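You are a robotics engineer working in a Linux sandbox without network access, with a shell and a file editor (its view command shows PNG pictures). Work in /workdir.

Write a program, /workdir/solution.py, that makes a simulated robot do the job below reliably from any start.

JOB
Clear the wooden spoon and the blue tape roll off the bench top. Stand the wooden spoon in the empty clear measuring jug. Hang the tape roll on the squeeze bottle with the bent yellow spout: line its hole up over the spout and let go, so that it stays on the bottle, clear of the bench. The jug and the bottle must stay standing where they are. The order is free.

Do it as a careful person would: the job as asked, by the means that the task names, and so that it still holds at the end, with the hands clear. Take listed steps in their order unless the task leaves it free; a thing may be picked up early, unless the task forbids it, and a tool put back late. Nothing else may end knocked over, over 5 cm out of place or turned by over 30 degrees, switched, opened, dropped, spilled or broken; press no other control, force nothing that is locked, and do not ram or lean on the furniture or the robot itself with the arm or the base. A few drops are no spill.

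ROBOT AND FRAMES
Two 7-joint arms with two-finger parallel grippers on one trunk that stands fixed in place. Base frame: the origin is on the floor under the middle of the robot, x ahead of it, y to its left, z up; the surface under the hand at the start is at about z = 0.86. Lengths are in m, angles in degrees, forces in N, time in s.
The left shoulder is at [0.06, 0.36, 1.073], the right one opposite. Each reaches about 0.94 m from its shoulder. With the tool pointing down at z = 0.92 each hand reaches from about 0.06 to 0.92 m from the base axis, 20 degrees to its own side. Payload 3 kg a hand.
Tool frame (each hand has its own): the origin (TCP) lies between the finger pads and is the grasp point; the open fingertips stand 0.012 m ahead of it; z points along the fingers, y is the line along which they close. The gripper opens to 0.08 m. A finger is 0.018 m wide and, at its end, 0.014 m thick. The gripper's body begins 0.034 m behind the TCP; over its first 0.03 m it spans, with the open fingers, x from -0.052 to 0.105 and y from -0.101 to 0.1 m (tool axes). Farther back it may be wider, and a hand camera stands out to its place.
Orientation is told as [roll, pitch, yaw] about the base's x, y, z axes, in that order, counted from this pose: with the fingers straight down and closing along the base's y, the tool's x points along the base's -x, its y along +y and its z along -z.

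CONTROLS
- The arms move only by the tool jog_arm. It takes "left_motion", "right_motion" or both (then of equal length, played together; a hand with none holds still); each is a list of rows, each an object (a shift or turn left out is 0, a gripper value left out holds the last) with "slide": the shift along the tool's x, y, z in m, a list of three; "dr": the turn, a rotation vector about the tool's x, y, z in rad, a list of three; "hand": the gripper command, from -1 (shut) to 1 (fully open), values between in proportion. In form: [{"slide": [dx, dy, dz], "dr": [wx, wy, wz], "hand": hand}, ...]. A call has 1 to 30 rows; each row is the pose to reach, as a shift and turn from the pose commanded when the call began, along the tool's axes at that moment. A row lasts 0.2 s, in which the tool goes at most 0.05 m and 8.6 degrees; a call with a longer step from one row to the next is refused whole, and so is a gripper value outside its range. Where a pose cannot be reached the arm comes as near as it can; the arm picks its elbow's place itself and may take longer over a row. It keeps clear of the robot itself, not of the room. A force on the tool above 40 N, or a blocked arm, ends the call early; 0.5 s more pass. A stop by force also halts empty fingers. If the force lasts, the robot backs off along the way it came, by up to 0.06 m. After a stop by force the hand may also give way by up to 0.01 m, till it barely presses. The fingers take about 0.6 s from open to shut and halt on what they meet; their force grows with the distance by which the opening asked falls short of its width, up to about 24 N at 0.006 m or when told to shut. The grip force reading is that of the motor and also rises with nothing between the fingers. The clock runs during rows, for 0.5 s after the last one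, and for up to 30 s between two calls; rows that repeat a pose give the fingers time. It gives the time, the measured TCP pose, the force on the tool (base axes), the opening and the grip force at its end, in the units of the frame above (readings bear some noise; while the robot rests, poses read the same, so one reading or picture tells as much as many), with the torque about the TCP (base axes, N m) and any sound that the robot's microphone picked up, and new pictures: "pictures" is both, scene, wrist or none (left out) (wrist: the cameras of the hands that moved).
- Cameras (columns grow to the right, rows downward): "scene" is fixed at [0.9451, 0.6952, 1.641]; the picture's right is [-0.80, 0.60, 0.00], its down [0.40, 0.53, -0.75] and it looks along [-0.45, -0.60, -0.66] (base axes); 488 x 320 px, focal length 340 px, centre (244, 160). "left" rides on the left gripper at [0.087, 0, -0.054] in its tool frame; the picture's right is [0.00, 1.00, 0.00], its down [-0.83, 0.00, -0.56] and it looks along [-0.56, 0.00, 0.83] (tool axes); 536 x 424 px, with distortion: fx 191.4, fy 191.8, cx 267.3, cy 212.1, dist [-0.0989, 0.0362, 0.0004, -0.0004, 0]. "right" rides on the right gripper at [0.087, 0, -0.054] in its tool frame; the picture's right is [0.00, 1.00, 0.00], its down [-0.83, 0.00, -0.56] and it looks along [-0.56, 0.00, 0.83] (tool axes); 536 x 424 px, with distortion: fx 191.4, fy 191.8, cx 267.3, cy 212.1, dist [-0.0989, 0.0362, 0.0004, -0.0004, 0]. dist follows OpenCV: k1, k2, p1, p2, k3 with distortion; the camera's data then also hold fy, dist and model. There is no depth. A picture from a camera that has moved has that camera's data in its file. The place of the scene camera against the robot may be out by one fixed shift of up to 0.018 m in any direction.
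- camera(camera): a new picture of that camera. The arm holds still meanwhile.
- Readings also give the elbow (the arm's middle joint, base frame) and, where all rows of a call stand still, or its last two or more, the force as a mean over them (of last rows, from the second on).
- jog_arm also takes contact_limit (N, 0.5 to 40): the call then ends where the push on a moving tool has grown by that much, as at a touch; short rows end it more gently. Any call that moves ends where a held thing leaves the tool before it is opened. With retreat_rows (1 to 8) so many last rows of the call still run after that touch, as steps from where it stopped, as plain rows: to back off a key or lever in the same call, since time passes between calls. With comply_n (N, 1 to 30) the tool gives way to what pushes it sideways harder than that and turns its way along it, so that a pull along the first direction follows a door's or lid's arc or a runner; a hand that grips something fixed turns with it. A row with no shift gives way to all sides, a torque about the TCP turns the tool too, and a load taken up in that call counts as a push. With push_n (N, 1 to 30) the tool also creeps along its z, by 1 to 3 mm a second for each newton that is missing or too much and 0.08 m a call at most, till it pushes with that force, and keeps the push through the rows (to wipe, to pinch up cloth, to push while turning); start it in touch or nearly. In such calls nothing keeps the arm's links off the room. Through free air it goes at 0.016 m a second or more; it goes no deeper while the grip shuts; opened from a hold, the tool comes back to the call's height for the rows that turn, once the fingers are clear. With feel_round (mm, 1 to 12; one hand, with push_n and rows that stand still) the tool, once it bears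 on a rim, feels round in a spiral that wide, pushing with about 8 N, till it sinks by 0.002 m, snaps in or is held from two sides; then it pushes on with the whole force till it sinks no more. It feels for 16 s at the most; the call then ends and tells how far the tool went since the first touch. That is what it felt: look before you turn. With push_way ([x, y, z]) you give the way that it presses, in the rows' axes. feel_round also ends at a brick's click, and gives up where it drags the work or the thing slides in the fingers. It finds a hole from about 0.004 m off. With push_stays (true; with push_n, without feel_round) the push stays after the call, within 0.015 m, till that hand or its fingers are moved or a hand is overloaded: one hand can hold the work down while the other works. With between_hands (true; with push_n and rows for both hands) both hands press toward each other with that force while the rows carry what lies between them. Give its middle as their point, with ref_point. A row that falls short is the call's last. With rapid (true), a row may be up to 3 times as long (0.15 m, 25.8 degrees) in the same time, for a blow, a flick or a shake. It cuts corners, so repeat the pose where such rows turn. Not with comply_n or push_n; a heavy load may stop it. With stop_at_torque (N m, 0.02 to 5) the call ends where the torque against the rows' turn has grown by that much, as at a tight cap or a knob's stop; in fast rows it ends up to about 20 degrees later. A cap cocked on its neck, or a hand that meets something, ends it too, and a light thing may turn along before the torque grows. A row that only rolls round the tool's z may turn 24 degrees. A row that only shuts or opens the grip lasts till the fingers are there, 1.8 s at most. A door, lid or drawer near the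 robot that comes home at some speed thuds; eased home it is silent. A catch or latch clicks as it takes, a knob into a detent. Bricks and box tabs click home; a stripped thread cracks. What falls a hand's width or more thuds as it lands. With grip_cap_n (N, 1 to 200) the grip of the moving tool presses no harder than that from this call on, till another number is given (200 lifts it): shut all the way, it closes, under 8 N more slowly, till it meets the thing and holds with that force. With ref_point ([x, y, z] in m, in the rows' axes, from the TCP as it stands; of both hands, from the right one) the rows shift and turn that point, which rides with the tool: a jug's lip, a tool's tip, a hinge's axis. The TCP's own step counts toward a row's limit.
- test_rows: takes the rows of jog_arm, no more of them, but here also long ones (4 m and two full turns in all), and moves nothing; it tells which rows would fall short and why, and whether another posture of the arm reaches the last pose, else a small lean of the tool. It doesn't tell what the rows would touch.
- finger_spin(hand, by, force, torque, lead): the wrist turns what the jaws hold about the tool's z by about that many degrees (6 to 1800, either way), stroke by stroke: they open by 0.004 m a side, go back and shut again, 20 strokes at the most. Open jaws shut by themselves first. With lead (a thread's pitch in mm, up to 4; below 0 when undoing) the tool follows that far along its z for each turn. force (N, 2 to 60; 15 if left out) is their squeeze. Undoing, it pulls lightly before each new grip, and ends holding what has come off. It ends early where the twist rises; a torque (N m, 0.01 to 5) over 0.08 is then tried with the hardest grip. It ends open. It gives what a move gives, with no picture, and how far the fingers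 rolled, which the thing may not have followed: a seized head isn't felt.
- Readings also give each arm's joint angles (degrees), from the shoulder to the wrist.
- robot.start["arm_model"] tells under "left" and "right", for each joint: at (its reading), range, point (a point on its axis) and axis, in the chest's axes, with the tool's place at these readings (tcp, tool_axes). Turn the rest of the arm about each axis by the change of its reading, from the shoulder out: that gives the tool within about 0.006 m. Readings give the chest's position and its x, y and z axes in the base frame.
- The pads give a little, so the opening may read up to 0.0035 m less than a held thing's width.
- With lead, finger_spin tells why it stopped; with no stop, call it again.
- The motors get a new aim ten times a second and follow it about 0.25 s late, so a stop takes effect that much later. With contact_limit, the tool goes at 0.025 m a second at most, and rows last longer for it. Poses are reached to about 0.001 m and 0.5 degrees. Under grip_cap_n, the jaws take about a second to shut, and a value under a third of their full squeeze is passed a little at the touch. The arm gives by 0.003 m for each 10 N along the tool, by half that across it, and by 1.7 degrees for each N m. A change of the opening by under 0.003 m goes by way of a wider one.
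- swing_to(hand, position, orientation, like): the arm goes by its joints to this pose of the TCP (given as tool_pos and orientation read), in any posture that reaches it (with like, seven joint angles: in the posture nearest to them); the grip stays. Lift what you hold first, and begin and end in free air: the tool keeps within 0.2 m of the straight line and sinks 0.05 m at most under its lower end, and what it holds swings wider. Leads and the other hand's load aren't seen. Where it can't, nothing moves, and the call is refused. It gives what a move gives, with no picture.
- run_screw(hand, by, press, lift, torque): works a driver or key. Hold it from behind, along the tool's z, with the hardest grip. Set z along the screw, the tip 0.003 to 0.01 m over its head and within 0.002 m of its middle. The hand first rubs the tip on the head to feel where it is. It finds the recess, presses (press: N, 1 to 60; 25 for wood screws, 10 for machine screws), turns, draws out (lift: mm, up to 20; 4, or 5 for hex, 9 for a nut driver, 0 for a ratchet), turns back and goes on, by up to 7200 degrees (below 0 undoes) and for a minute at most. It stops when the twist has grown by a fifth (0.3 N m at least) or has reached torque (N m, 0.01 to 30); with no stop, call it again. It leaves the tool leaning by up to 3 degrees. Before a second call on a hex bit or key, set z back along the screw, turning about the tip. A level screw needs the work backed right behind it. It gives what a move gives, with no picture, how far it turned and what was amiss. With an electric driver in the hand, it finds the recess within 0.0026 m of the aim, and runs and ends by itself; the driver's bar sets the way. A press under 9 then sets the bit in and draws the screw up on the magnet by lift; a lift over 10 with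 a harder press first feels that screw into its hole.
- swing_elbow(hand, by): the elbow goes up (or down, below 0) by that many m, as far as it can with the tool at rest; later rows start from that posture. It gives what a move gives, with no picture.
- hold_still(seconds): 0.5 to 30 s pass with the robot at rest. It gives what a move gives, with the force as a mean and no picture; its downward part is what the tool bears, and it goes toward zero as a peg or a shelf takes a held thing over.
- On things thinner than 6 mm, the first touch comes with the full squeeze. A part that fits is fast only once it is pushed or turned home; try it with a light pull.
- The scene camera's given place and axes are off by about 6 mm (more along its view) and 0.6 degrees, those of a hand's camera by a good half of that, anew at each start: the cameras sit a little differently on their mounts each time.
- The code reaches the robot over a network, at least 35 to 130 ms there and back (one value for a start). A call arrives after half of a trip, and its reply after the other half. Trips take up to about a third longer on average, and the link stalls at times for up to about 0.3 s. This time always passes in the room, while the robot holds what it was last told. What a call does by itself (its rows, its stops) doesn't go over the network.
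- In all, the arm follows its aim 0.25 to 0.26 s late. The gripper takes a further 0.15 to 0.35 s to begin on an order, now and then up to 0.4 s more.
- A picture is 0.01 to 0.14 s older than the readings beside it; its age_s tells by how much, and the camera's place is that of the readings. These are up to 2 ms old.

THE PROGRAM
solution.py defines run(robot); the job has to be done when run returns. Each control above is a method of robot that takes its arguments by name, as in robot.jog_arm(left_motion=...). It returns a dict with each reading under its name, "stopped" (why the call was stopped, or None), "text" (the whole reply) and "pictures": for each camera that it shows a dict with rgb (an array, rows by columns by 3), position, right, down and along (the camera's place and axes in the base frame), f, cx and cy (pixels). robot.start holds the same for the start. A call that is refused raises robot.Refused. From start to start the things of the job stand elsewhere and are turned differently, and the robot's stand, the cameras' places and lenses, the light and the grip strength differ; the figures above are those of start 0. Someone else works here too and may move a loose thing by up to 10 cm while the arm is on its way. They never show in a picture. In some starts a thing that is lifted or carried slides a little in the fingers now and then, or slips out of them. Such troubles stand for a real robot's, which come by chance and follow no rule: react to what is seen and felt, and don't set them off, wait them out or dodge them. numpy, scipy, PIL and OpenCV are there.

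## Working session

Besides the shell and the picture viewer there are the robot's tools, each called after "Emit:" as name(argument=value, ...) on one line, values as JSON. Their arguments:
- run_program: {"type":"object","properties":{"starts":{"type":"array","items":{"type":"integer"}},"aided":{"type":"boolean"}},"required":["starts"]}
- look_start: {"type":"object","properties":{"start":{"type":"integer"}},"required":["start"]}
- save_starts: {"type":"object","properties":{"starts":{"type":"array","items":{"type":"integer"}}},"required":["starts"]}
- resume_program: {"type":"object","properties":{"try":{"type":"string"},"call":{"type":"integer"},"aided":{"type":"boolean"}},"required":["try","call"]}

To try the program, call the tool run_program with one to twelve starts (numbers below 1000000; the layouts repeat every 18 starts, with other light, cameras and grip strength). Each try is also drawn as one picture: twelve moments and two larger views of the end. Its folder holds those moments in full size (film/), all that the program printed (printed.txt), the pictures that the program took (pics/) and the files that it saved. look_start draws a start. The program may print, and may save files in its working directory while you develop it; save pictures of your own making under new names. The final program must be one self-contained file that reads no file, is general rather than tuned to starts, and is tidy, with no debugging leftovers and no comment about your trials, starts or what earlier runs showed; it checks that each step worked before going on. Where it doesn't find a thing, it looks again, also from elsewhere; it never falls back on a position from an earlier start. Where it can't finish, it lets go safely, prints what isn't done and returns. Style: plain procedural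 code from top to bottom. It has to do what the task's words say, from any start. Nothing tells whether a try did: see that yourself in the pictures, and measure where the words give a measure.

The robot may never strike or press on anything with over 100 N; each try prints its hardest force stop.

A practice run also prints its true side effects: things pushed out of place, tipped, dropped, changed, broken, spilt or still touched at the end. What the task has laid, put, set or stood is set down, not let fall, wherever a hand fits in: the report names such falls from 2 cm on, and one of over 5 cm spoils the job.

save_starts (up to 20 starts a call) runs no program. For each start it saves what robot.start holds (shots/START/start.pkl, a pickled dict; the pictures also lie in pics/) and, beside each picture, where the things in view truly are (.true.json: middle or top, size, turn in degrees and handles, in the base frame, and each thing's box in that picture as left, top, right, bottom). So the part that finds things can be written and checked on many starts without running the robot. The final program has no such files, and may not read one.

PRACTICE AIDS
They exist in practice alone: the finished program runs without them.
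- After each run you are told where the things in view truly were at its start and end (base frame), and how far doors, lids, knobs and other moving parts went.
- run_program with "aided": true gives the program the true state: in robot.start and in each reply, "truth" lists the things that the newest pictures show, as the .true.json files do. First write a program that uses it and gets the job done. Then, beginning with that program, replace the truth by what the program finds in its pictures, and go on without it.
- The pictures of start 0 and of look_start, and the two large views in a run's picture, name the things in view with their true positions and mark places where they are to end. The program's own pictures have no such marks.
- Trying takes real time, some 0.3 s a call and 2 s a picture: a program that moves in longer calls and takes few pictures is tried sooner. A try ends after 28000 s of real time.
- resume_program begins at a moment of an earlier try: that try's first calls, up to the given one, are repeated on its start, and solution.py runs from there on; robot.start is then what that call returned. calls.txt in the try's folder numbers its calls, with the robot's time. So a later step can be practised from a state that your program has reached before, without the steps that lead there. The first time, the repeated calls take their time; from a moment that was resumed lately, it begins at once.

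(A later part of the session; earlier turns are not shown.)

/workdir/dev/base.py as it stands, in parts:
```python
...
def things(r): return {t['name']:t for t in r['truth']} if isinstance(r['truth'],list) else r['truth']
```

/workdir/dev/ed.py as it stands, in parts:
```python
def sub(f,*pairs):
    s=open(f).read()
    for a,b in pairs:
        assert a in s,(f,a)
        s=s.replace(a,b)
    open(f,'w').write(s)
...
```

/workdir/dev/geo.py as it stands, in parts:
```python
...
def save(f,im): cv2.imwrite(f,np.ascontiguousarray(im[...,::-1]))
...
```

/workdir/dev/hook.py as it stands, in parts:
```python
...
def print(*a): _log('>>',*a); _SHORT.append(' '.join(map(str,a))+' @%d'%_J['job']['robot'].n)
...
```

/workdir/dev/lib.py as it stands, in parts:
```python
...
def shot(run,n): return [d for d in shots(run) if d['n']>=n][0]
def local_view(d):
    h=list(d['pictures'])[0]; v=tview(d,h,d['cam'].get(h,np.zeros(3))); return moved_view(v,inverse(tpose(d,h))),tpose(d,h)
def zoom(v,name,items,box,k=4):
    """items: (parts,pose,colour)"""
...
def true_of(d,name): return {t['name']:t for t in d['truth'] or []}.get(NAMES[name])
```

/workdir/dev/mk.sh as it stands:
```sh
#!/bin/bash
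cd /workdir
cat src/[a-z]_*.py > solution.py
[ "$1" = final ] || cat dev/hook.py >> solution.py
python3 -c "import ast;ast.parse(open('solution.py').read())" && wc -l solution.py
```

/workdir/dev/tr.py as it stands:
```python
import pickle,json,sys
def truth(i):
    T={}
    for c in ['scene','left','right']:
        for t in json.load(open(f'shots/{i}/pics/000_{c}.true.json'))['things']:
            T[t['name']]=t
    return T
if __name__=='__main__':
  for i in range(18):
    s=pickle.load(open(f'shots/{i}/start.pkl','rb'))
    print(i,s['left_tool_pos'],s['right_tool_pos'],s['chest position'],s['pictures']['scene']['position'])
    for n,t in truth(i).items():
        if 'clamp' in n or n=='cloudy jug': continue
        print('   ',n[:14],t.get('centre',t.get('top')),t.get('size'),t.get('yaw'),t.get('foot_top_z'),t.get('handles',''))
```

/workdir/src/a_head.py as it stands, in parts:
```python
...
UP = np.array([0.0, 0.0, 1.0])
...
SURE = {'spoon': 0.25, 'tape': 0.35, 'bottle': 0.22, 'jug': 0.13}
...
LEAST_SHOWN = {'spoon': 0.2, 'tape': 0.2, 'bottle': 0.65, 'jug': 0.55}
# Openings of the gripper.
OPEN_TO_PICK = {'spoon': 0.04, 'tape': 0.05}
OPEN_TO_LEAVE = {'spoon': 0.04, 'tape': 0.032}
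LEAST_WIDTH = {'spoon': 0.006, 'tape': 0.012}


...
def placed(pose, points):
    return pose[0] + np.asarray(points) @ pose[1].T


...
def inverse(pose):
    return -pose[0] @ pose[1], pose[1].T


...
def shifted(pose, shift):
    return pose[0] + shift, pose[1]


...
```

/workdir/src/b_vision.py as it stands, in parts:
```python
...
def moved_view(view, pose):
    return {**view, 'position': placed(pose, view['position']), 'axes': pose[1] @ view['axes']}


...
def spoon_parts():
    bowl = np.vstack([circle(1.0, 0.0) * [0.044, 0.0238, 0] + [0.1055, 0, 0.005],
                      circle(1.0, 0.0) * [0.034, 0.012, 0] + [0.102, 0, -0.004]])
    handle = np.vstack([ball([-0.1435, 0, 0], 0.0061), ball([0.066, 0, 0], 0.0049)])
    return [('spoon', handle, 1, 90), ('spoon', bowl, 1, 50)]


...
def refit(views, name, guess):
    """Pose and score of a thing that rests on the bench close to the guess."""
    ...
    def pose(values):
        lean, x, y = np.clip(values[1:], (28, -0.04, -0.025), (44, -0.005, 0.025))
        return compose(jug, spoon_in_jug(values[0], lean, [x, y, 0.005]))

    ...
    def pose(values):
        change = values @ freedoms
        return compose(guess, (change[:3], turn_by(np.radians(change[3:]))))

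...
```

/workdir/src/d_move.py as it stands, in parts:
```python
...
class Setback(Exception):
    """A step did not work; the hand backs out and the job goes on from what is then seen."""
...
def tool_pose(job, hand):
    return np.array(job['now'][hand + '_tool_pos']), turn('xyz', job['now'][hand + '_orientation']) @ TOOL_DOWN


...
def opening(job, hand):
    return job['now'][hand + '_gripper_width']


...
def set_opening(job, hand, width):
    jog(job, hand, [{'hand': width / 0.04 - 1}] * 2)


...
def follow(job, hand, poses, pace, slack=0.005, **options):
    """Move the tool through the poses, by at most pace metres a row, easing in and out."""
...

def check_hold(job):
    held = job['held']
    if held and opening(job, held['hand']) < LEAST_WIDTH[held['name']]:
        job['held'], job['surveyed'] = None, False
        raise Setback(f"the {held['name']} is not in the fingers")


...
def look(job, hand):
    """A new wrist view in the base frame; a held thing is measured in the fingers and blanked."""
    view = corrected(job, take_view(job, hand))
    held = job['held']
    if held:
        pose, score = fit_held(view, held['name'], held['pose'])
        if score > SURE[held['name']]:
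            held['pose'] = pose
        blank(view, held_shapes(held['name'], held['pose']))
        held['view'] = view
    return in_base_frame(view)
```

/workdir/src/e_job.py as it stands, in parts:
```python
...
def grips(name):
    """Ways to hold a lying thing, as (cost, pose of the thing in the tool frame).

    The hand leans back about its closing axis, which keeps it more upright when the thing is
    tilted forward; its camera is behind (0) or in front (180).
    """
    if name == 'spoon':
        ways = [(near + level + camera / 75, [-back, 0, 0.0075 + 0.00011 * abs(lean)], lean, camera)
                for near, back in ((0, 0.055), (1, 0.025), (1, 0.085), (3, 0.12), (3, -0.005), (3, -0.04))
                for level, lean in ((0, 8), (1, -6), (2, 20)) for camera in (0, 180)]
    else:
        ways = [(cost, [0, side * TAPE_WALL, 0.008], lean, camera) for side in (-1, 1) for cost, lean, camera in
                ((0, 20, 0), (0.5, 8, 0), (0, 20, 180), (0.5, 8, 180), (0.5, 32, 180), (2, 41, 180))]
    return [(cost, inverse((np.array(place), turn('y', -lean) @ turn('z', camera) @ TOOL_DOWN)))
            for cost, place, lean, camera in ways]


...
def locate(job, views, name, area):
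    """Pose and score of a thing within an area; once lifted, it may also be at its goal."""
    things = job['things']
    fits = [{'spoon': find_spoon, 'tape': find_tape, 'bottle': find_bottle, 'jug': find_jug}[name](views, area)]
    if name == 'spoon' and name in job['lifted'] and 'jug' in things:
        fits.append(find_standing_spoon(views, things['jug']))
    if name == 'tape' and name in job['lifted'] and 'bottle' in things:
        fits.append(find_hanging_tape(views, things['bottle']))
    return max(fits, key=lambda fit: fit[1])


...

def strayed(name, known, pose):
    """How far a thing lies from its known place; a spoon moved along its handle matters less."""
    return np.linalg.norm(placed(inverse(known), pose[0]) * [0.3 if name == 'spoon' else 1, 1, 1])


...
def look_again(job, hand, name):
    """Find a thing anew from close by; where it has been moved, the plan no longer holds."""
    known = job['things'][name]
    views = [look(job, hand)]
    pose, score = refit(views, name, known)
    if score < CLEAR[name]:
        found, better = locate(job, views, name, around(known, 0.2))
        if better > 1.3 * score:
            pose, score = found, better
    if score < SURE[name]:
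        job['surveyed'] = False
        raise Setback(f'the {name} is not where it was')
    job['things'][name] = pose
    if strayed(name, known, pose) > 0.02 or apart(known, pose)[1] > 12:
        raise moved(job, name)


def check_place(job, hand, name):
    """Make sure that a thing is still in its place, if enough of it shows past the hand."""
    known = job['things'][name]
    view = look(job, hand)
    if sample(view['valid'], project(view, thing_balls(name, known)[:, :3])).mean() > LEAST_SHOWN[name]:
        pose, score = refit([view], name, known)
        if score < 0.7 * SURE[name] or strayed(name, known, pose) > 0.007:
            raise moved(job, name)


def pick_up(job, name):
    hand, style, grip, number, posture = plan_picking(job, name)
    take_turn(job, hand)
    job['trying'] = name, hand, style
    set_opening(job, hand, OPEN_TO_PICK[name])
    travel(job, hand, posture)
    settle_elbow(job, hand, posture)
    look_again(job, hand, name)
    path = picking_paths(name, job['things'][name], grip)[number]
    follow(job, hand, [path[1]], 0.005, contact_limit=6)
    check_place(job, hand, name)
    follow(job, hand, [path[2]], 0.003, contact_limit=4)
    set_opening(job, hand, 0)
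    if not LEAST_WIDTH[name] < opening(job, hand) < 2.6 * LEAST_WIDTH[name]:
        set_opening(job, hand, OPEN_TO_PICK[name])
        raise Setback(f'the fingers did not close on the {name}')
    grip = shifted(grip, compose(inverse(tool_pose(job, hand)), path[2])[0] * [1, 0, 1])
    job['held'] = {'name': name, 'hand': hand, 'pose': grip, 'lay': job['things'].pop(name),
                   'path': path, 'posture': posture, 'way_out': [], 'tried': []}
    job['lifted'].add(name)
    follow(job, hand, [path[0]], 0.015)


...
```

```bash
cd /workdir; cat > dev/t23.py <<'E'
exec(open('dev/lib.py').read())
run=sys.argv[1]; ims=[]
for n in map(int,sys.argv[2:]):
    d=shot(run,n); v,T=local_view(d); v=moved_view(v,T)
    items=[]
    if 'spoon' in d['things']: items.append((spoon_parts(),d['things']['spoon'],(0,255,0)))
    ims.append(np.vstack([zoom(v,'rgb',items,(0,536,0,424),1),zoom(v,'spoon',items,(0,536,0,424),1)]))
    print(d['n'],true_of(d,'spoon'))
save('pics/t23.png',np.hstack(ims)) 
E
python3 dev/t23.py 021_start127 22 94 96 117 || cat dev/geo.py | grep -n "def save" -A5
```

```text
22 {'name': 'wooden spoon', 'centre': [0.783, -0.043, 0.868], 'size': [0.299, 0.048, 0.016], 'yaw': -97.0, 'tilt': 0, 'foot_top_z': [0.86, 0.876], 'handles': [[0.791, 0.016, 0.866]]}
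94 {'name': 'wooden spoon', 'centre': [0.678, 0.018, 0.868], 'size': [0.299, 0.048, 0.016], 'yaw': -97.0, 'tilt': 0, 'foot_top_z': [0.86, 0.876], 'handles': [[0.686, 0.077, 0.866]]}
96 {'name': 'wooden spoon', 'centre': [0.752, -0.032, 0.868], 'size': [0.299, 0.048, 0.016], 'yaw': -96.0, 'tilt': 0, 'foot_top_z': [0.86, 0.876], 'handles': [[0.758, 0.027, 0.866]]}
117 {'name': 'wooden spoon', 'centre': [0.752, -0.032, 0.868], 'size': [0.299, 0.048, 0.016], 'yaw': -96.0, 'tilt': 0, 'foot_top_z': [0.86, 0.876], 'handles': [[0.758, 0.027, 0.866]]}
```

View /workdir/pics/t23.png

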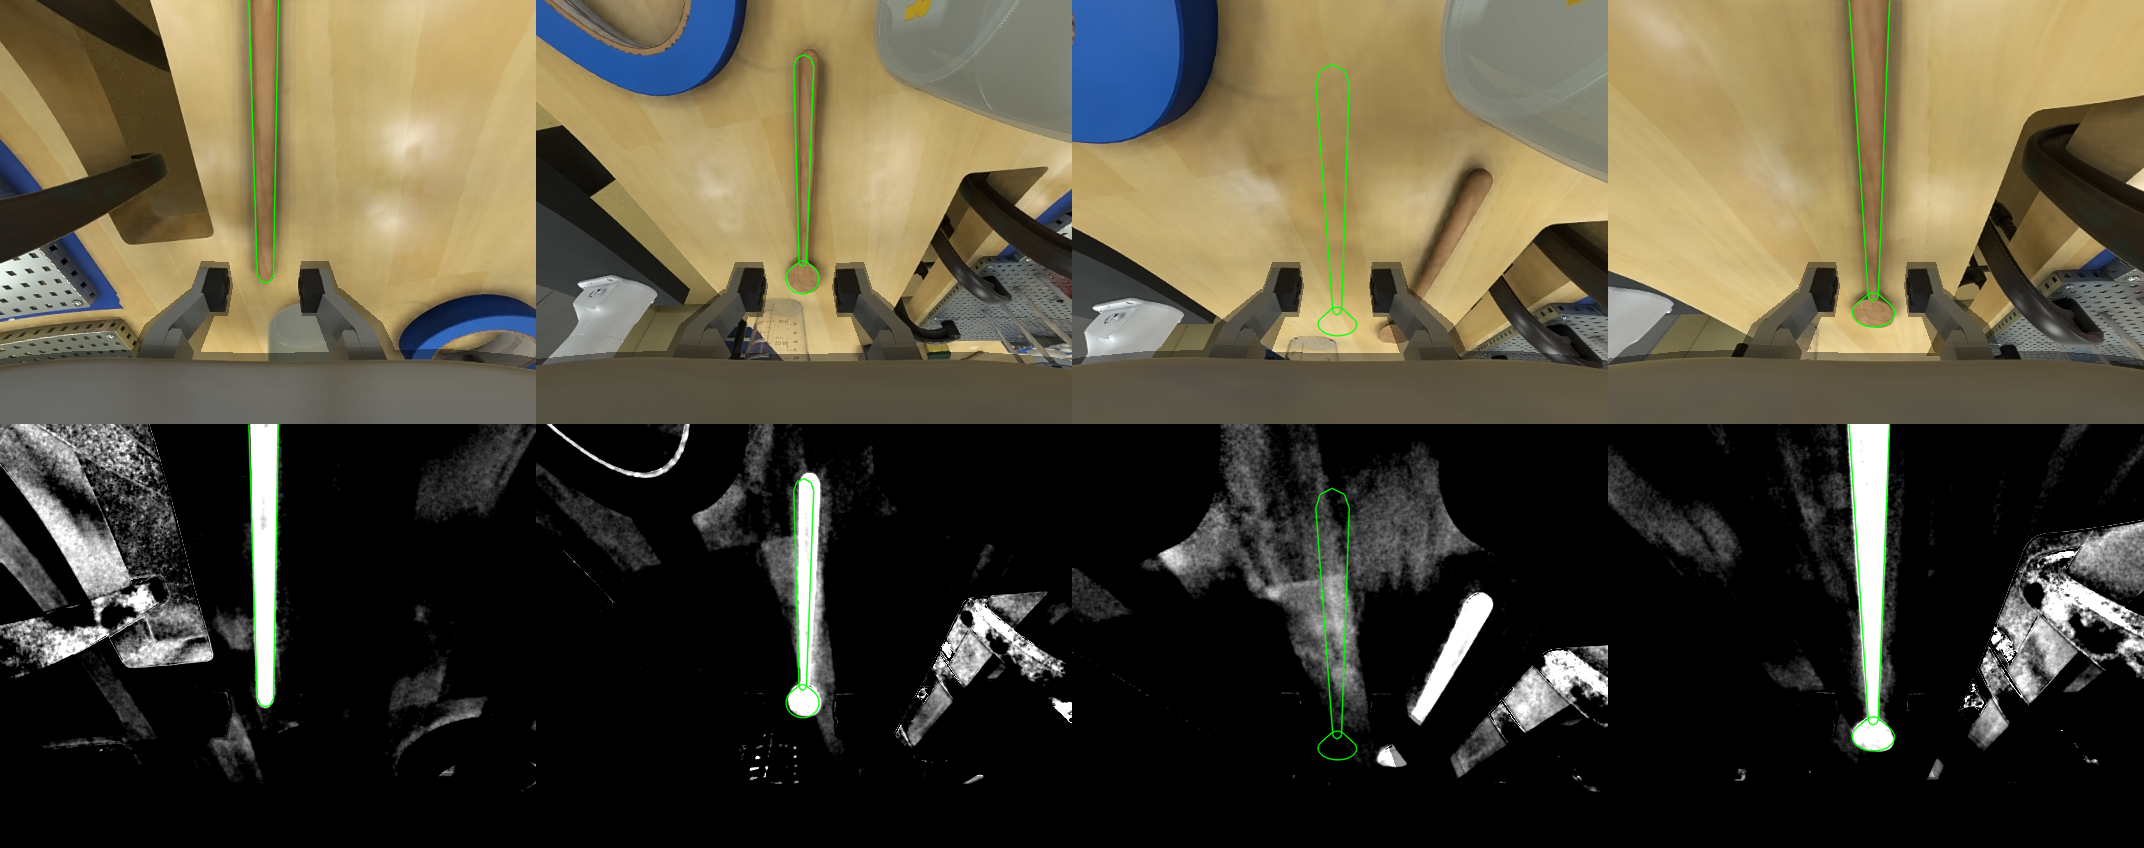

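```bash
cd /workdir; cat > dev/t24.py <<'E'
import glob,re,numpy as np
S={'spoon':[],'tape':[]}; G=[]; Z=[]
for r in sorted(glob.glob('runs/01[5-9]_*')+glob.glob('runs/02*_*')):
    try: L=open(r+'/log.txt').read().splitlines(); A=open(r+'/all.txt').read().splitlines()
    except: continue
    for l in L:
        m=re.match(r'\s+held (\w+) s([-\d.]+)',l)
        if m: S[m[1]].append((float(m[2]),r[5:]))
        if l.startswith('STOP') and 'passed its limit' in l: print(r,l[:110])
    prev=None
    for l in A:
        m=re.match(r'(\d+) t\S+ (\w) (\d+) (\[.*?\]) (\[.*?\]) F(\[.*?\]) w(\S+) g(\S+)',l)
        n,w,g=int(m[1]),float(m[7]),float(m[8]); p=eval(m[4]); o=eval(m[5]); F=eval(m[6])
        if .006<w<.03: G.append((g,w,r[5:],n))
        if m[3]=='2' and w<.03 and p[2]<.89 and prev:
            tilt=np.degrees(np.arccos(np.cos(np.radians(o[0]))*np.cos(np.radians(o[1]))))
            Z.append((round(1000*(p[2]-.86-.012*np.cos(np.radians(tilt))-.009*np.sin(np.radians(tilt))),1),round(tilt),w,prev[2],F[2],r[5:],n))
        prev=F
for k in S: print(k,len(S[k]),sorted(S[k])[:12])
print(sorted(G)[:25])
for kind in (0,1):
    z=sorted(x for x in Z if (x[2]>.016)==kind); print(len(z),np.percentile([x[0] for x in z],[0,10,50,90,100])); print(*z[:8],sep='\n')
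E
python3 dev/t24.py
```

```text
runs/015_start1 STOP 90 161.3 stopped in row 2 (left hand): the force on the tool passed its limit at 40 N (the readings are f
runs/015_start8 STOP 146 224.6 stopped in row 1 (right hand): the force on the tool passed its limit at 40 N (the readings are
runs/016_start16 STOP 61 126.2 stopped in row 22 (left hand): the force on the tool passed its limit at 40 N (the readings are 
runs/016_start7 STOP 31 63.7 stopped in row 1 (right hand): the force on the tool passed its limit at 40 N (the readings are f
runs/016_start7 STOP 69 146.1 stopped in row 18 (left hand): the force on the tool passed its limit at 57 N (the readings are 
runs/016_start7 STOP 72 153.2 stopped in row 12 (left hand): the force on the tool passed its limit at 58 N (the readings are 
runs/021_start127 STOP 119 306.8 stopped in row 1 (left hand): the force on the tool passed its limit at 40 N (the readings are 
spoon 234 [(-0.04, '021_start127'), (-0.03, '021_start127'), (-0.02, '021_start127'), (0.02, '021_start127'), (0.19, '021_start127'), (0.29, '019_start55'), (0.52, '020_start113'), (0.57, '015_start5'), (0.59, '015_start1'), (0.6, '015_start5'), (0.62, '015_start1'), (0.63, '015_start1')]
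tape 443 [(0.62, '019_start51'), (0.77, '021_start141'), (0.81, '018_start12'), (0.82, '015_start1'), (0.83, '015_start1'), (0.85, '015_start1'), (0.85, '020_start116'), (0.86, '020_start108'), (0.87, '020_start112'), (0.88, '015_start1'), (0.88, '015_start1'), (0.88, '017_start11')]
[(0.0, 0.0129, '021_start127', 120), (0.0, 0.0129, '021_start127', 122), (0.0, 0.0129, '021_start127', 124), (0.0, 0.0129, '021_start127', 131), (0.0, 0.0129, '021_start127', 133), (0.1, 0.0129, '021_start127', 123), (0.1, 0.0129, '021_start127', 126), (0.1, 0.0129, '021_start127', 129), (0.1, 0.0242, '016_start7', 31), (20.5, 0.0233, '020_start112', 86), (20.5, 0.0237, '020_start112', 78), (20.6, 0.0233, '020_start112', 84), (20.8, 0.0108, '020_start112', 45), (20.9, 0.0108, '020_start112', 56), (20.9, 0.0109, '020_start112', 54), (20.9, 0.0111, '020_start112', 21), (20.9, 0.0233, '020_start112', 91), (21.0, 0.0108, '020_start112', 44), (21.0, 0.0109, '020_start112', 49), (21.0, 0.0109, '020_start112', 52), (21.0, 0.0233, '020_start112', 81), (21.0, 0.0233, '020_start112', 95), (21.1, 0.0233, '020_start112', 82), (21.1, 0.0233, '020_start112', 93), (21.2, 0.0233, '020_start112', 88)]
57 [0.3 0.3 1.4 2.1 2.7]
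(np.float64(0.3), 8, 0.0106, 1.5, 0.7, '021_start127', 119)
(np.float64(0.3), 8, 0.0108, 0.8, 0.1, '015_start8', 140)
(np.float64(0.3), 8, 0.0109, 0.3, -0.9, '015_start6', 22)
(np.float64(0.3), 8, 0.0109, 0.6, -0.3, '015_start2', 61)
(np.float64(0.3), 8, 0.0112, 0.6, 1.0, '016_start7', 40)
(np.float64(0.3), 8, 0.0112, 1.1, 0.5, '015_start7', 22)
(np.float64(0.3), 8, 0.0113, -0.5, 0.2, '018_start41', 34)
(np.float64(0.3), 8, 0.0114, -0.4, -0.1, '020_start125', 61)
68 [0.3  2.3  3.05 4.3  4.9 ]
(np.float64(0.3), 8, 0.0242, 0.6, 0.9, '016_start7', 31)
(np.float64(0.8), 32, 0.023, 0.0, 0.7, '016_start9', 56)
(np.float64(1.6), 32, 0.0234, 0.1, 0.1, '018_start43', 55)
(np.float64(1.8), 20, 0.0236, 0.5, -0.7, '018_start16', 56)
(np.float64(2.1), 20, 0.0233, 0.5, 0.2, '019_start55', 118)
(np.float64(2.2), 32, 0.0236, 0.1, -0.2, '020_start117', 56)
(np.float64(2.3), 32, 0.0235, 0.1, 0.7, '018_start37', 110)
(np.float64(2.3), 41, 0.0231, 0.6, -0.2, '017_start7', 54)
```

```bash
cd /workdir; grep -n -B6 -A8 "held spoon s0.29" runs/019_start55/log.txt; grep -B3 -A4 "held spoon s0.52" runs/020_start113/log.txt; grep -n "locate bottle" runs/020_start117/log.txt; grep -h "locate bottle" runs/0{17,18,19,20,21}_*/log.txt | awk '{print $NF}' | sort -n | head -20 | tr '\n' ' '
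```

```text
105-  locate bottle [0.771 0.176 0.86 ] 0.52
106-  locate spoon [ 0.71  -0.014  0.866] 0.64 0.09
107-  locate tape [0.616 0.217 0.869] 0.95 0.07
108-plan spoon right style 24 path 0 [  27.   45.    1.   65.    2.   77. -159.] t 466.1
109-  refit 200 spoon s0.65 [7.6 0.1] -0.2 err [7 0 0]
110-  refit 202 spoon s0.57 [ 1.5 -0.1] 0.2 err [8 0 0]
111:  held spoon s0.29 [6.4 0.8 7.3] turn [-0.  -4.2 -0.4] w 0.0102 err [ 5  0 -1]
112-place 16 [ 36.  19. -11.  91. -39. 108. -50.]
113-  held spoon s0.72 [-6.8 -1.  10.8] turn [-0.   4.7 -0. ] w 0.0103 err [ 1  2 -7]
114-  refit 210 jug s0.57 [ 1.3 -1.7] 0.0 err [ 1 -2 -1]
115-place 16 [ 34.  16. -10.  92. -37. 106. -51.]
116-  held spoon s0.95 [-6.4 -0.4 11.6] turn [-0.   0.4 -0.1] w 0.0103 err [ 1  2 -8]
117-  held spoon s0.96 [-6.2 -0.5 11.6] turn [-0.  -0.  -0.1] w 0.0103 err [ 0  1 -8]
118-  held spoon s0.97 [-6.2 -0.6 11.6] turn [-0. -0. -0.] w 0.0103 err [ 0  1 -8]
119-  locate jug [ 0.607 -0.211  0.86 ] 0.31
  swing 18 1.4s [ 0. -0. -0. -0.  0.  0. -0.] [-0.2  0.6  0.1]
  refit 19 spoon s0.63 [1.6 3.8] 0.1 err [1 2 0]
  refit 21 spoon s0.51 [-0.8  0.6] -0.2 err [0 3 0]
  held spoon s0.52 [-109.6   -0.6   53.4] turn [0.  1.2 0.1] w 0.0115 err [-1  0 -1]
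place 20 [  46.   45.    1.   40.   -6.   56. -172.]
  held spoon s0.88 [-109.1    0.7   53.4] turn [-0.  -0.1 -0.1] w 0.0115 err [ 1 -2  0]
  refit 29 jug s0.46 [ 3.4 -0.3] -0.0 err [ 2 -1 -1]
place 20 [  46.   46.    1.   38.   -6.   57. -172.]
2:  locate bottle [0.639 0.162 0.86 ] 0.53
22:  locate bottle [0.639 0.162 0.86 ] 0.54
40:  locate bottle [0.66  0.156 0.86 ] 0.1
43:  locate bottle [0.639 0.162 0.86 ] 0.37
0.1 0.3 0.32 0.34 0.34 0.35 0.35 0.35 0.36 0.36 0.36 0.36 0.36 0.36 0.36 0.37 0.37 0.37 0.37 0.37 
```

```bash
cd /workdir; rm -rf src_bak_c; cp -r src src_bak_c; cat dev/ed.py; cat > /tmp/e1.py <<'E'
exec(open('dev/ed.py').read())
sub('src/a_head.py',
("""# Openings of the gripper.
""","""# Openings of the gripper, and the least force with which it can be holding something.
"""),
("""LEAST_WIDTH = {'spoon': 0.006, 'tape': 0.012}
""","""LEAST_WIDTH, LEAST_FORCE = {'spoon': 0.006, 'tape': 0.012}, 5
"""))
sub('src/d_move.py',
("""def check_hold(job):
    held = job['held']
    if held and opening(job, held['hand']) < LEAST_WIDTH[held['name']]:
""","""def gripping(job, hand, name):
    return 1 < opening(job, hand) / LEAST_WIDTH[name] < 2.6 and job['now'][hand + '_grasp_force'] > LEAST_FORCE


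def check_hold(job):
    held = job['held']
    if held and not gripping(job, held['hand'], held['name']):
"""),
("""            held['pose'] = pose
""","""            held['pose'] = pose
        elif score < SURE[held['name']] / 2:
            job['surveyed'] = False
            raise Setback(f"the {held['name']} does not show in the fingers")
"""))
sub('src/e_job.py',
("0.0075 + 0.00011","0.008 + 0.00011"),
("""    if name == 'tape' and name in job['lifted'] and 'bottle' in things:
""","""    if name == 'bottle' and 'tape' in job['lifted']:
        fits.append(refit(views, name, things[name]))
    if name == 'tape' and name in job['lifted'] and 'bottle' in things:
"""),
('''def strayed(name, known, pose):
    """How far a thing lies from its known place; a spoon moved along its handle matters less."""
    return np.linalg.norm(placed(inverse(known), pose[0]) * [0.3 if name == 'spoon' else 1, 1, 1])
''','''def strayed(name, known, pose, lengthwise):
    """How far a thing lies from its known place; of a shift along the spoon, only a share counts."""
    return np.linalg.norm(placed(inverse(known), pose[0]) * [lengthwise if name == 'spoon' else 1, 1, 1])
'''),
("strayed(name, known, pose) > 0.02","strayed(name, known, pose, 0.3) > 0.02"),
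("strayed(name, known, pose) > 0.007","strayed(name, known, pose, 0.1) > 0.007"),
("""def pick_up(job, name):
""",'''def close_on(job, hand, name, tool):
    """Go down round a lying thing and shut the fingers, with their tips just off the bench."""
    follow(job, hand, [tool], 0.003, contact_limit=4)
    if job['now']['stopped'] or tool_pose(job, hand)[0][2] < tool[0][2] - 0.0007:
        follow(job, hand, [shifted(tool_pose(job, hand), 0.001 * UP)], 0.003)
    set_opening(job, hand, 0)
    if job['now']['stopped'] or not gripping(job, hand, name):
        set_opening(job, hand, OPEN_TO_PICK[name])
        raise Setback(f'the fingers did not close on the {name}')


def pick_up(job, name):
'''),
("""    follow(job, hand, [path[2]], 0.003, contact_limit=4)
    set_opening(job, hand, 0)
    if not LEAST_WIDTH[name] < opening(job, hand) < 2.6 * LEAST_WIDTH[name]:
        set_opening(job, hand, OPEN_TO_PICK[name])
        raise Setback(f'the fingers did not close on the {name}')
""","""    close_on(job, hand, name, path[2])
"""))
E
python3 /tmp/e1.py; diff -r src src_bak_c | head -120
```

```text
def sub(f,*pairs):
    s=open(f).read()
    for a,b in pairs:
        assert a in s,(f,a)
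        s=s.replace(a,b)
    open(f,'w').write(s)
def swap(f,start,end,text):
    s=open(f).read(); a=s.index(start); b=s.index(end,a) if end else len(s)
    open(f,'w').write(s[:a]+text+s[b:])
diff -r src/a_head.py src_bak_c/a_head.py
72c72
< # Openings of the gripper, and the least force with which it can be holding something.
---
> # Openings of the gripper.
75c75
< LEAST_WIDTH, LEAST_FORCE = {'spoon': 0.006, 'tape': 0.012}, 5
---
> LEAST_WIDTH = {'spoon': 0.006, 'tape': 0.012}
diff -r src/d_move.py src_bak_c/d_move.py
61,64d60
< def gripping(job, hand, name):
<     return 1 < opening(job, hand) / LEAST_WIDTH[name] < 2.6 and job['now'][hand + '_grasp_force'] > LEAST_FORCE
< 
< 
67c63
<     if held and not gripping(job, held['hand'], held['name']):
---
>     if held and opening(job, held['hand']) < LEAST_WIDTH[held['name']]:
132,134d127
<         elif score < SURE[held['name']] / 2:
<             job['surveyed'] = False
<             raise Setback(f"the {held['name']} does not show in the fingers")
diff -r src/e_job.py src_bak_c/e_job.py
12c12
<         ways = [(near + level + camera / 75, [-back, 0, 0.008 + 0.00011 * abs(lean)], lean, camera)
---
>         ways = [(near + level + camera / 75, [-back, 0, 0.0075 + 0.00011 * abs(lean)], lean, camera)
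87,88d86
<     if name == 'bottle' and 'tape' in job['lifted']:
<         fits.append(refit(views, name, things[name]))
129,131c127,129
< def strayed(name, known, pose, lengthwise):
<     """How far a thing lies from its known place; of a shift along the spoon, only a share counts."""
<     return np.linalg.norm(placed(inverse(known), pose[0]) * [lengthwise if name == 'spoon' else 1, 1, 1])
---
> def strayed(name, known, pose):
>     """How far a thing lies from its known place; a spoon moved along its handle matters less."""
>     return np.linalg.norm(placed(inverse(known), pose[0]) * [0.3 if name == 'spoon' else 1, 1, 1])
153c151
<     if strayed(name, known, pose, 0.3) > 0.02 or apart(known, pose)[1] > 12:
---
>     if strayed(name, known, pose) > 0.02 or apart(known, pose)[1] > 12:
163c161
<         if score < 0.7 * SURE[name] or strayed(name, known, pose, 0.1) > 0.007:
---
>         if score < 0.7 * SURE[name] or strayed(name, known, pose) > 0.007:
167,177d164
< def close_on(job, hand, name, tool):
<     """Go down round a lying thing and shut the fingers, with their tips just off the bench."""
<     follow(job, hand, [tool], 0.003, contact_limit=4)
<     if job['now']['stopped'] or tool_pose(job, hand)[0][2] < tool[0][2] - 0.0007:
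<         follow(job, hand, [shifted(tool_pose(job, hand), 0.001 * UP)], 0.003)
<     set_opening(job, hand, 0)
<     if job['now']['stopped'] or not gripping(job, hand, name):
<         set_opening(job, hand, OPEN_TO_PICK[name])
<         raise Setback(f'the fingers did not close on the {name}')
< 
< 
189c176,180
<     close_on(job, hand, name, path[2])
---
>     follow(job, hand, [path[2]], 0.003, contact_limit=4)
>     set_opening(job, hand, 0)
>     if not LEAST_WIDTH[name] < opening(job, hand) < 2.6 * LEAST_WIDTH[name]:
>         set_opening(job, hand, OPEN_TO_PICK[name])
>         raise Setback(f'the fingers did not close on the {name}')
```

```bash
cd /workdir; cp src_bak_c/a_head.py src/a_head.py; cat > /tmp/e2.py <<'E'
exec(open('dev/ed.py').read())
sub('src/d_move.py',
("""def gripping(job, hand, name):
    return 1 < opening(job, hand) / LEAST_WIDTH[name] < 2.6 and job['now'][hand + '_grasp_force'] > LEAST_FORCE


def check_hold(job):
    held = job['held']
    if held and not gripping(job, held['hand'], held['name']):
""","""def check_hold(job):
    held = job['held']
    if held and opening(job, held['hand']) < LEAST_WIDTH[held['name']]:
"""))
sub('src/e_job.py',
("""or not gripping(job, hand, name):""","""or not LEAST_WIDTH[name] < opening(job, hand) < 2.6 * LEAST_WIDTH[name]:"""))
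E
python3 /tmp/e2.py; bash dev/mk.sh; awk 'length>120' solution.py | head -3 | cut -c1-60; python3 -c "import ast;ast.parse(open('solution.py').read())"
```

```text
1282 solution.py
        _ALL.append('%d t%.1f %s %d %s %s F%s w%s g%s %s'%(s
            if n=='swing_to': _log('  swing',s.n,'%.1fs'%(r[
                d={a:b for a,b in s.last.items() if a!='pict
```

Emit:
run_program(starts=[127,200,201,202,203,204])

```text
start 127: the program ran to its end; ended at 282 s after 121 calls; force stops 0; side effects: none; picture: runs/022_start127/film.png
truly, at the start (base frame, m): wooden spoon middle [0.783, -0.043, 0.868], turned -97.0 degrees; cloudy jug top [0.607, -0.212, 0.864], turned 15.0 degrees; masking tape roll middle [0.611, 0.215, 0.869], turned -138.0 degrees; wash bottle middle [0.779, 0.188, 0.965], turned -121.0 degrees; cloudy measuring jug middle [0.594, -0.215, 0.915], turned 15.0 degrees
truly, at the end (base frame, m): wooden spoon middle [0.568, -0.175, 0.983], turned -46.0 degrees; masking tape roll middle [0.781, 0.188, 1.004], turned 129.0 degrees; wash bottle middle [0.779, 0.188, 0.965], turned -121.0 degrees
truly, parts that move: upright clamp handle slides from 0 (shut) to -43 (open) mm: 0 at the start, 0 to 0 on the way, 0 at the end; upright clamp screw turns from 0 (shut) to 3700 (open) degrees: 7.3 at the start, 7.3 to 7.3 on the way, 7.3 at the end; upper belt switch turns from -50 (shut) to 50 (open) degrees: 0 at the start, 0 to 0 on the way, 0 at the end; lower belt switch turns from -50 (shut) to 50 (open) degrees: 0 at the start, 0 to 0 on the way, 0 at the end; belt speed switch turns from -45 (shut) to 45 (open) degrees: -45 at the start, -45 to -45 on the way, -45 at the end; upright clamp pad slides from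 -58 (shut) to 42 (open) mm: 0.1 at the start, 0.1 to 0.1 on the way, 0.1 at the end; middle clamp screw turns from 0 (shut) to 3700 (open) degrees: 7.3 at the start, 7.3 to 7.3 on the way, 7.3 at the end; middle clamp handle slides from 0 (shut) to -43 (open) mm: 0 at the start, 0 to 0 on the way, 0 at the end
Setback: the spoon cannot be brought home in this grip @26
Done: the spoon is at the jug. @121
Done: the tape is at the bottle. @121

start 200: the program ran to its end; ended at 261 s after 114 calls; force stops 0; side effects: none; picture: runs/022_start200/film.png
truly, at the start (base frame, m): wooden spoon middle [0.49, -0.005, 0.868], turned -75.0 degrees; cloudy jug top [0.5, -0.417, 0.864], turned -17.0 degrees; masking tape roll middle [0.534, 0.344, 0.869], turned 104.0 degrees; wash bottle middle [0.641, 0.177, 0.965], turned -95.0 degrees; upright clamp handle middle [0.807, 0.069, 1.062], slid to 0.0 (shut 0.0, open -0.043); upright clamp screw middle [0.818, 0.068, 0.986], turned to 7.3 degrees (shut 0.0, open 3700.0); cloudy measuring jug middle [0.487, -0.413, 0.915], turned -17.0 degrees; dispenser trigger middle [0.937, -0.17, 1.057], turned to -0.0 degrees (shut 0.0, open 8.0); upper belt switch middle [0.697, -0.529, 0.92], turned to 0.0 degrees (shut -50.0, open 50.0); transparent beaker middle [0.919, 0.307, 0.946], turned 157.0 degrees; upright clamp middle [0.779, 0.067, 0.872], turned -89.0 degrees
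truly, at the end (base frame, m): wooden spoon middle [0.475, -0.369, 0.982], turned -63.0 degrees; masking tape roll middle [0.64, 0.177, 1.004], turned 43.0 degrees; wash bottle middle [0.641, 0.177, 0.965], turned -95.0 degrees; cloudy measuring jug middle [0.488, -0.414, 0.915], turned -17.0 degrees
truly, parts that move: upright clamp handle slides from 0 (shut) to -43 (open) mm: 0 at the start, 0 to 0 on the way, 0 at the end; upright clamp screw turns from 0 (shut) to 3700 (open) degrees: 7.3 at the start, 7.3 to 7.3 on the way, 7.3 at the end; dispenser trigger turns from 0 (shut) to 8 (open) degrees: -0 at the start, -0 to -0 on the way, -0 at the end; upper belt switch turns from -50 (shut) to 50 (open) degrees: 0 at the start, 0 to 0 on the way, 0 at the end; upright clamp pad slides from -58 (shut) to 42 (open) mm: 0.1 at the start, 0.1 to 0.1 on the way, 0.1 at the end; lower belt switch turns from -50 (shut) to 50 (open) degrees: 0 at the start, 0 to 0 on the way, 0 at the end; belt speed switch turns from -45 (shut) to 45 (open) degrees: -45 at the start, -45 to -45 on the way, -45 at the end; middle clamp screw turns from 0 (shut) to 3700 (open) degrees: 7.3 at the start, 7.3 to 7.3 on the way, 7.3 at the end
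Setback: the right hand ended 0.011 m and 0 degrees short of its aim @21
Setback: the spoon has been moved @26
Done: the spoon is at the jug. @114
Done: the tape is at the bottle. @114

start 201: the program ran to its end; ended at 247 s after 110 calls; force stops 0; side effects: none; picture: runs/022_start201/film.png
truly, at the start (base frame, m): wooden spoon middle [0.636, -0.007, 0.868], turned -17.0 degrees; masking tape roll middle [0.693, 0.394, 0.869], turned -100.0 degrees; wash bottle middle [0.65, 0.164, 0.965], turned -67.0 degrees; cloudy measuring jug middle [0.608, -0.43, 0.915], turned 50.0 degrees; upright clamp handle middle [0.907, 0.069, 1.062], slid to 0.0 (shut 0.0, open -0.043)
truly, at the end (base frame, m): wooden spoon middle [0.599, -0.369, 0.983], turned -71.0 degrees; masking tape roll middle [0.646, 0.163, 1.004], turned -136.0 degrees; wash bottle middle [0.65, 0.164, 0.965], turned -67.0 degrees
truly, parts that move: upright clamp handle slides from 0 (shut) to -43 (open) mm: 0 at the start, 0 to 0 on the way, 0 at the end; upright clamp screw turns from 0 (shut) to 3700 (open) degrees: 7.3 at the start, 7.3 to 7.3 on the way, 7.3 at the end; upright clamp pad slides from -58 (shut) to 42 (open) mm: 0.1 at the start, 0.1 to 0.1 on the way, 0.1 at the end; dispenser trigger turns from 0 (shut) to 8 (open) degrees: -0 at the start, -0 to -0 on the way, -0 at the end; upper belt switch turns from -50 (shut) to 50 (open) degrees: 0 at the start, 0 to 0 on the way, 0 at the end; lower belt switch turns from -50 (shut) to 50 (open) degrees: 0 at the start, 0 to 0 on the way, 0 at the end; belt speed switch turns from -45 (shut) to 45 (open) degrees: -45 at the start, -45 to -45 on the way, -45 at the end; middle clamp screw turns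 from 0 (shut) to 3700 (open) degrees: 7.3 at the start, 7.3 to 7.3 on the way, 7.3 at the end
Setback: the spoon has been moved @20
Done: the spoon is at the jug. @110
Done: the tape is at the bottle. @110

start 202: the program ran to its end; ended at 201 s after 90 calls; force stops 0; side effects: none; picture: runs/022_start202/film.png
truly, at the start (base frame, m): wooden spoon middle [0.717, -0.019, 0.868], turned -48.0 degrees; cloudy jug top [0.68, -0.431, 0.864], turned -31.0 degrees; masking tape roll middle [0.621, 0.449, 0.869], turned -155.0 degrees; wash bottle middle [0.57, 0.29, 0.965], turned 62.0 degrees; cloudy measuring jug middle [0.669, -0.424, 0.915], turned -31.0 degrees
truly, at the end (base frame, m): wooden spoon middle [0.659, -0.382, 0.983], turned -65.0 degrees; masking tape roll middle [0.572, 0.288, 1.004], turned 74.0 degrees; wash bottle middle [0.57, 0.29, 0.965], turned 62.0 degrees
truly, parts that move: upright clamp handle slides from 0 (shut) to -43 (open) mm: 0 at the start, 0 to 0 on the way, 0 at the end; upright clamp screw turns from 0 (shut) to 3700 (open) degrees: 7.3 at the start, 7.3 to 7.3 on the way, 7.3 at the end; upper belt switch turns from -50 (shut) to 50 (open) degrees: 0 at the start, 0 to 0 on the way, 0 at the end; lower belt switch turns from -50 (shut) to 50 (open) degrees: 0 at the start, 0 to 0 on the way, 0 at the end; belt speed switch turns from -45 (shut) to 45 (open) degrees: -45 at the start, -45 to -45 on the way, -45 at the end; upright clamp pad slides from -58 (shut) to 42 (open) mm: 0.1 at the start, 0.1 to 0.1 on the way, 0.1 at the end; middle clamp screw turns from 0 (shut) to 3700 (open) degrees: 7.3 at the start, 7.3 to 7.3 on the way, 7.3 at the end; right clamp screw turns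 from 0 (shut) to 3700 (open) degrees: 7.3 at the start, 7.3 to 7.3 on the way, 7.3 at the end
Done: the spoon is at the jug. @90
Done: the tape is at the bottle. @90

start 203: the program ran to its end; ended at 210 s after 92 calls; force stops 0; side effects: none; picture: runs/022_start203/film.png
truly, at the start (base frame, m): wooden spoon middle [0.732, -0.047, 0.868], turned -91.0 degrees; cloudy jug top [0.575, -0.185, 0.864], turned 20.0 degrees; masking tape roll middle [0.743, 0.331, 0.869], turned -23.0 degrees; wash bottle middle [0.592, 0.005, 0.965], turned -108.0 degrees; cloudy measuring jug middle [0.563, -0.19, 0.915], turned 20.0 degrees; upright clamp handle middle [0.907, 0.019, 1.062], slid to 0.0 (shut 0.0, open -0.043)
truly, at the end (base frame, m): wooden spoon middle [0.616, -0.221, 0.983], turned 141.0 degrees; masking tape roll middle [0.593, 0.007, 1.004], turned -76.0 degrees; wash bottle middle [0.592, 0.005, 0.965], turned -108.0 degrees
truly, parts that move: upright clamp handle slides from 0 (shut) to -43 (open) mm: 0 at the start, 0 to 0 on the way, 0 at the end; upright clamp screw turns from 0 (shut) to 3700 (open) degrees: 7.3 at the start, 7.3 to 7.3 on the way, 7.3 at the end; upright clamp pad slides from -58 (shut) to 42 (open) mm: 0.1 at the start, 0.1 to 0.1 on the way, 0.1 at the end; dispenser trigger turns from 0 (shut) to 8 (open) degrees: -0 at the start, -0 to -0 on the way, -0 at the end; upper belt switch turns from -50 (shut) to 50 (open) degrees: 0 at the start, 0 to 0 on the way, 0 at the end; lower belt switch turns from -50 (shut) to 50 (open) degrees: 0 at the start, 0 to 0 on the way, 0 at the end; belt speed switch turns from -45 (shut) to 45 (open) degrees: -45 at the start, -45 to -45 on the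 way, -45 at the end; middle clamp screw turns from 0 (shut) to 3700 (open) degrees: 7.3 at the start, 7.3 to 7.3 on the way, 7.3 at the end
Done: the spoon is at the jug. @92
Done: the tape is at the bottle. @92

start 204: the program ran to its end; ended at 192 s after 88 calls; force stops 0; side effects: none; picture: runs/022_start204/film.png
truly, at the start (base frame, m): wooden spoon middle [0.628, -0.003, 0.868], turned 83.0 degrees; cloudy jug top [0.55, -0.426, 0.864], turned -151.0 degrees; masking tape roll middle [0.787, 0.382, 0.869], turned -171.0 degrees; wash bottle middle [0.73, 0.149, 0.965], turned -90.0 degrees; cloudy measuring jug middle [0.562, -0.42, 0.915], turned -151.0 degrees
truly, at the end (base frame, m): wooden spoon middle [0.536, -0.479, 0.982], turned 76.0 degrees; masking tape roll middle [0.733, 0.151, 1.004], turned 179.0 degrees; wash bottle middle [0.73, 0.149, 0.965], turned -90.0 degrees
truly, parts that move: upright clamp handle slides from 0 (shut) to -43 (open) mm: 0 at the start, 0 to 0 on the way, 0 at the end; upright clamp screw turns from 0 (shut) to 3700 (open) degrees: 7.3 at the start, 7.3 to 7.3 on the way, 7.3 at the end; upright clamp pad slides from -58 (shut) to 42 (open) mm: 0.1 at the start, 0.1 to 0.1 on the way, 0.1 at the end; dispenser trigger turns from 0 (shut) to 8 (open) degrees: -0 at the start, -0 to -0 on the way, -0 at the end; upper belt switch turns from -50 (shut) to 50 (open) degrees: 0 at the start, 0 to 0 on the way, 0 at the end; lower belt switch turns from -50 (shut) to 50 (open) degrees: 0 at the start, 0 to 0 on the way, 0 at the end; belt speed switch turns from -45 (shut) to 45 (open) degrees: -45 at the start, -45 to -45 on the way, -45 at the end; middle clamp screw turns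 from 0 (shut) to 3700 (open) degrees: 7.3 at the start, 7.3 to 7.3 on the way, 7.3 at the end
Done: the spoon is at the jug. @88
Done: the tape is at the bottle. @88
```

```bash
cd /workdir; head -24 runs/022_start200/log.txt | cut -c1-200; awk '$1>=16 && $1<=28' runs/022_start200/all.txt | cut -c1-160; ls runs/022_start200 runs/022_start200/film; python3 dev/t23.py 022_start200 17 19 24 26; cat > dev/t25.py <<'E'
import sys,glob,numpy as np
from PIL import Image,ImageDraw
ims=[]
for r in sorted(glob.glob(f'runs/{sys.argv[1]}_*')):
    im=Image.open(r+'/film.png').convert('RGB').crop((15,600,625,1000)).resize((488,320)); ImageDraw.Draw(im).text((4,4),r[5:],fill=(255,0,0)); ims.append(np.array(im))
while len(ims)%3: ims.append(0*ims[0])
Image.fromarray(np.vstack([np.hstack(ims[i:i+3]) for i in range(0,len(ims),3)])).save(f'pics/ends_{sys.argv[1]}.png')
E
python3 dev/t25.py 022
```

```text
  locate jug [ 0.499 -0.416  0.86 ] 0.28
  locate bottle [0.64  0.164 0.86 ] 0.47
  locate spoon [ 0.492 -0.004  0.866] 0.52
  locate tape [0.533 0.346 0.869] 0.88
plan spoon right style 0 path 0 [ 91.  22. -48. 114.  11.  55. 113.] t 30.7
  swing 17 1.1s [-2. -1.  2. -0. -1.  0.  1.] [ 0.1 -0.3 -0.2]
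  refit 18 spoon s0.57 [0.6 1.1] 0.2 
  refit 20 spoon s0.33 [-18.5  65.9] 12.3 
STOP 21 49.9 stopped in row 10 (right hand): the force on the tool changed by as much as was asked; the commanded pose now lies on the row's line, as far along as the tool got
>> Setback: the right hand ended 0.011 m and 0 degrees short of its aim
plan spoon right style 2 path 0 [ 62.  13. -19. 120.  13.  46. 109.] t 53.5
  swing 25 1.5s [-2.  0.  1. -0. -0.  0.  0.] [-0.1  0.1 -0.4]
  refit 26 spoon s0.04 [-4.  -1.3] 11.3 
  refit 26 spoon s0.56 [-5.3 13.6] 1.2 
  refit 26 spoon s0.54 [-8.6 17.6] 2.1 
  locate spoon [0.494 0.074 0.866] 0.56
>> Setback: the spoon has been moved
  locate jug [ 0.499 -0.416  0.86 ] 0.28
  locate bottle [0.64  0.165 0.86 ] 0.47
  locate spoon [0.495 0.072 0.866] 0.53
  locate tape [0.533 0.346 0.869] 0.88
plan spoon right style 1 path 0 [ 51.  25.  -0. 100.  -7.  61. -51.] t 92.2
  refit 43 spoon s0.43 [-1.3 -4.3] -0.1 
  refit 43 spoon s0.43 [ 0.8 -5.3] 1.2 
16 t42.0 r 23 [0.4775, 0.0493, 0.966] [-0.1, -8.2, -75.0] F[0.0, 0.6, 0.1] w0.0401 g0.0 0
19 t47.0 r 16 [0.4784, 0.0494, 0.9051] [-0.1, -8.2, -75.0] F[-0.3, 0.3, -0.5] w0.0401 g0.0 0
21 t49.9 r 14 [0.4774, 0.0498, 0.8861] [0.1, -8.1, -74.6] F[0.1, 0.0, 0.9] w0.0401 g0.2 0
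22 t53.5 r 15 [0.4771, 0.0493, 0.946] [0.1, -8.1, -74.6] F[0.2, -0.3, -0.5] w0.0401 g0.1 0
23 t54.9 r 2 [0.4771, 0.0492, 0.9459] [0.1, -8.1, -74.6] F[-1.2, 0.4, -0.2] w0.0401 g0.0 0
24 t56.7 r 6 [0.4778, 0.0503, 0.9643] [0.0, 6.0, -74.7] F[-0.5, 0.2, 0.7] w0.0401 g0.0 0
27 t62.3 r 16 [0.4775, 0.0499, 1.0239] [-0.2, 6.1, -74.7] F[-0.5, 0.2, -0.4] w0.0401 g0.1 0
28 t63.3 l 2 [0.3498, 0.6187, 1.2693] [0.1, 0.2, 0.1] F[-0.2, 0.2, 0.1] w0.0802 g0.0 0
runs/022_start200:
all.txt
calls.txt
film
film.png
log.txt
pics
printed.txt
shots.pkl
solution.py

runs/022_start200/film:
00_0s.png
01_20s.png
02_36s.png
03_53s.png
04_75s.png
05_99s.png
06_112s.png
07_134s.png
08_163s.png
09_198s.png
10_223s.png
11_261s.png
18 None
20 None
26 None
26 None
```

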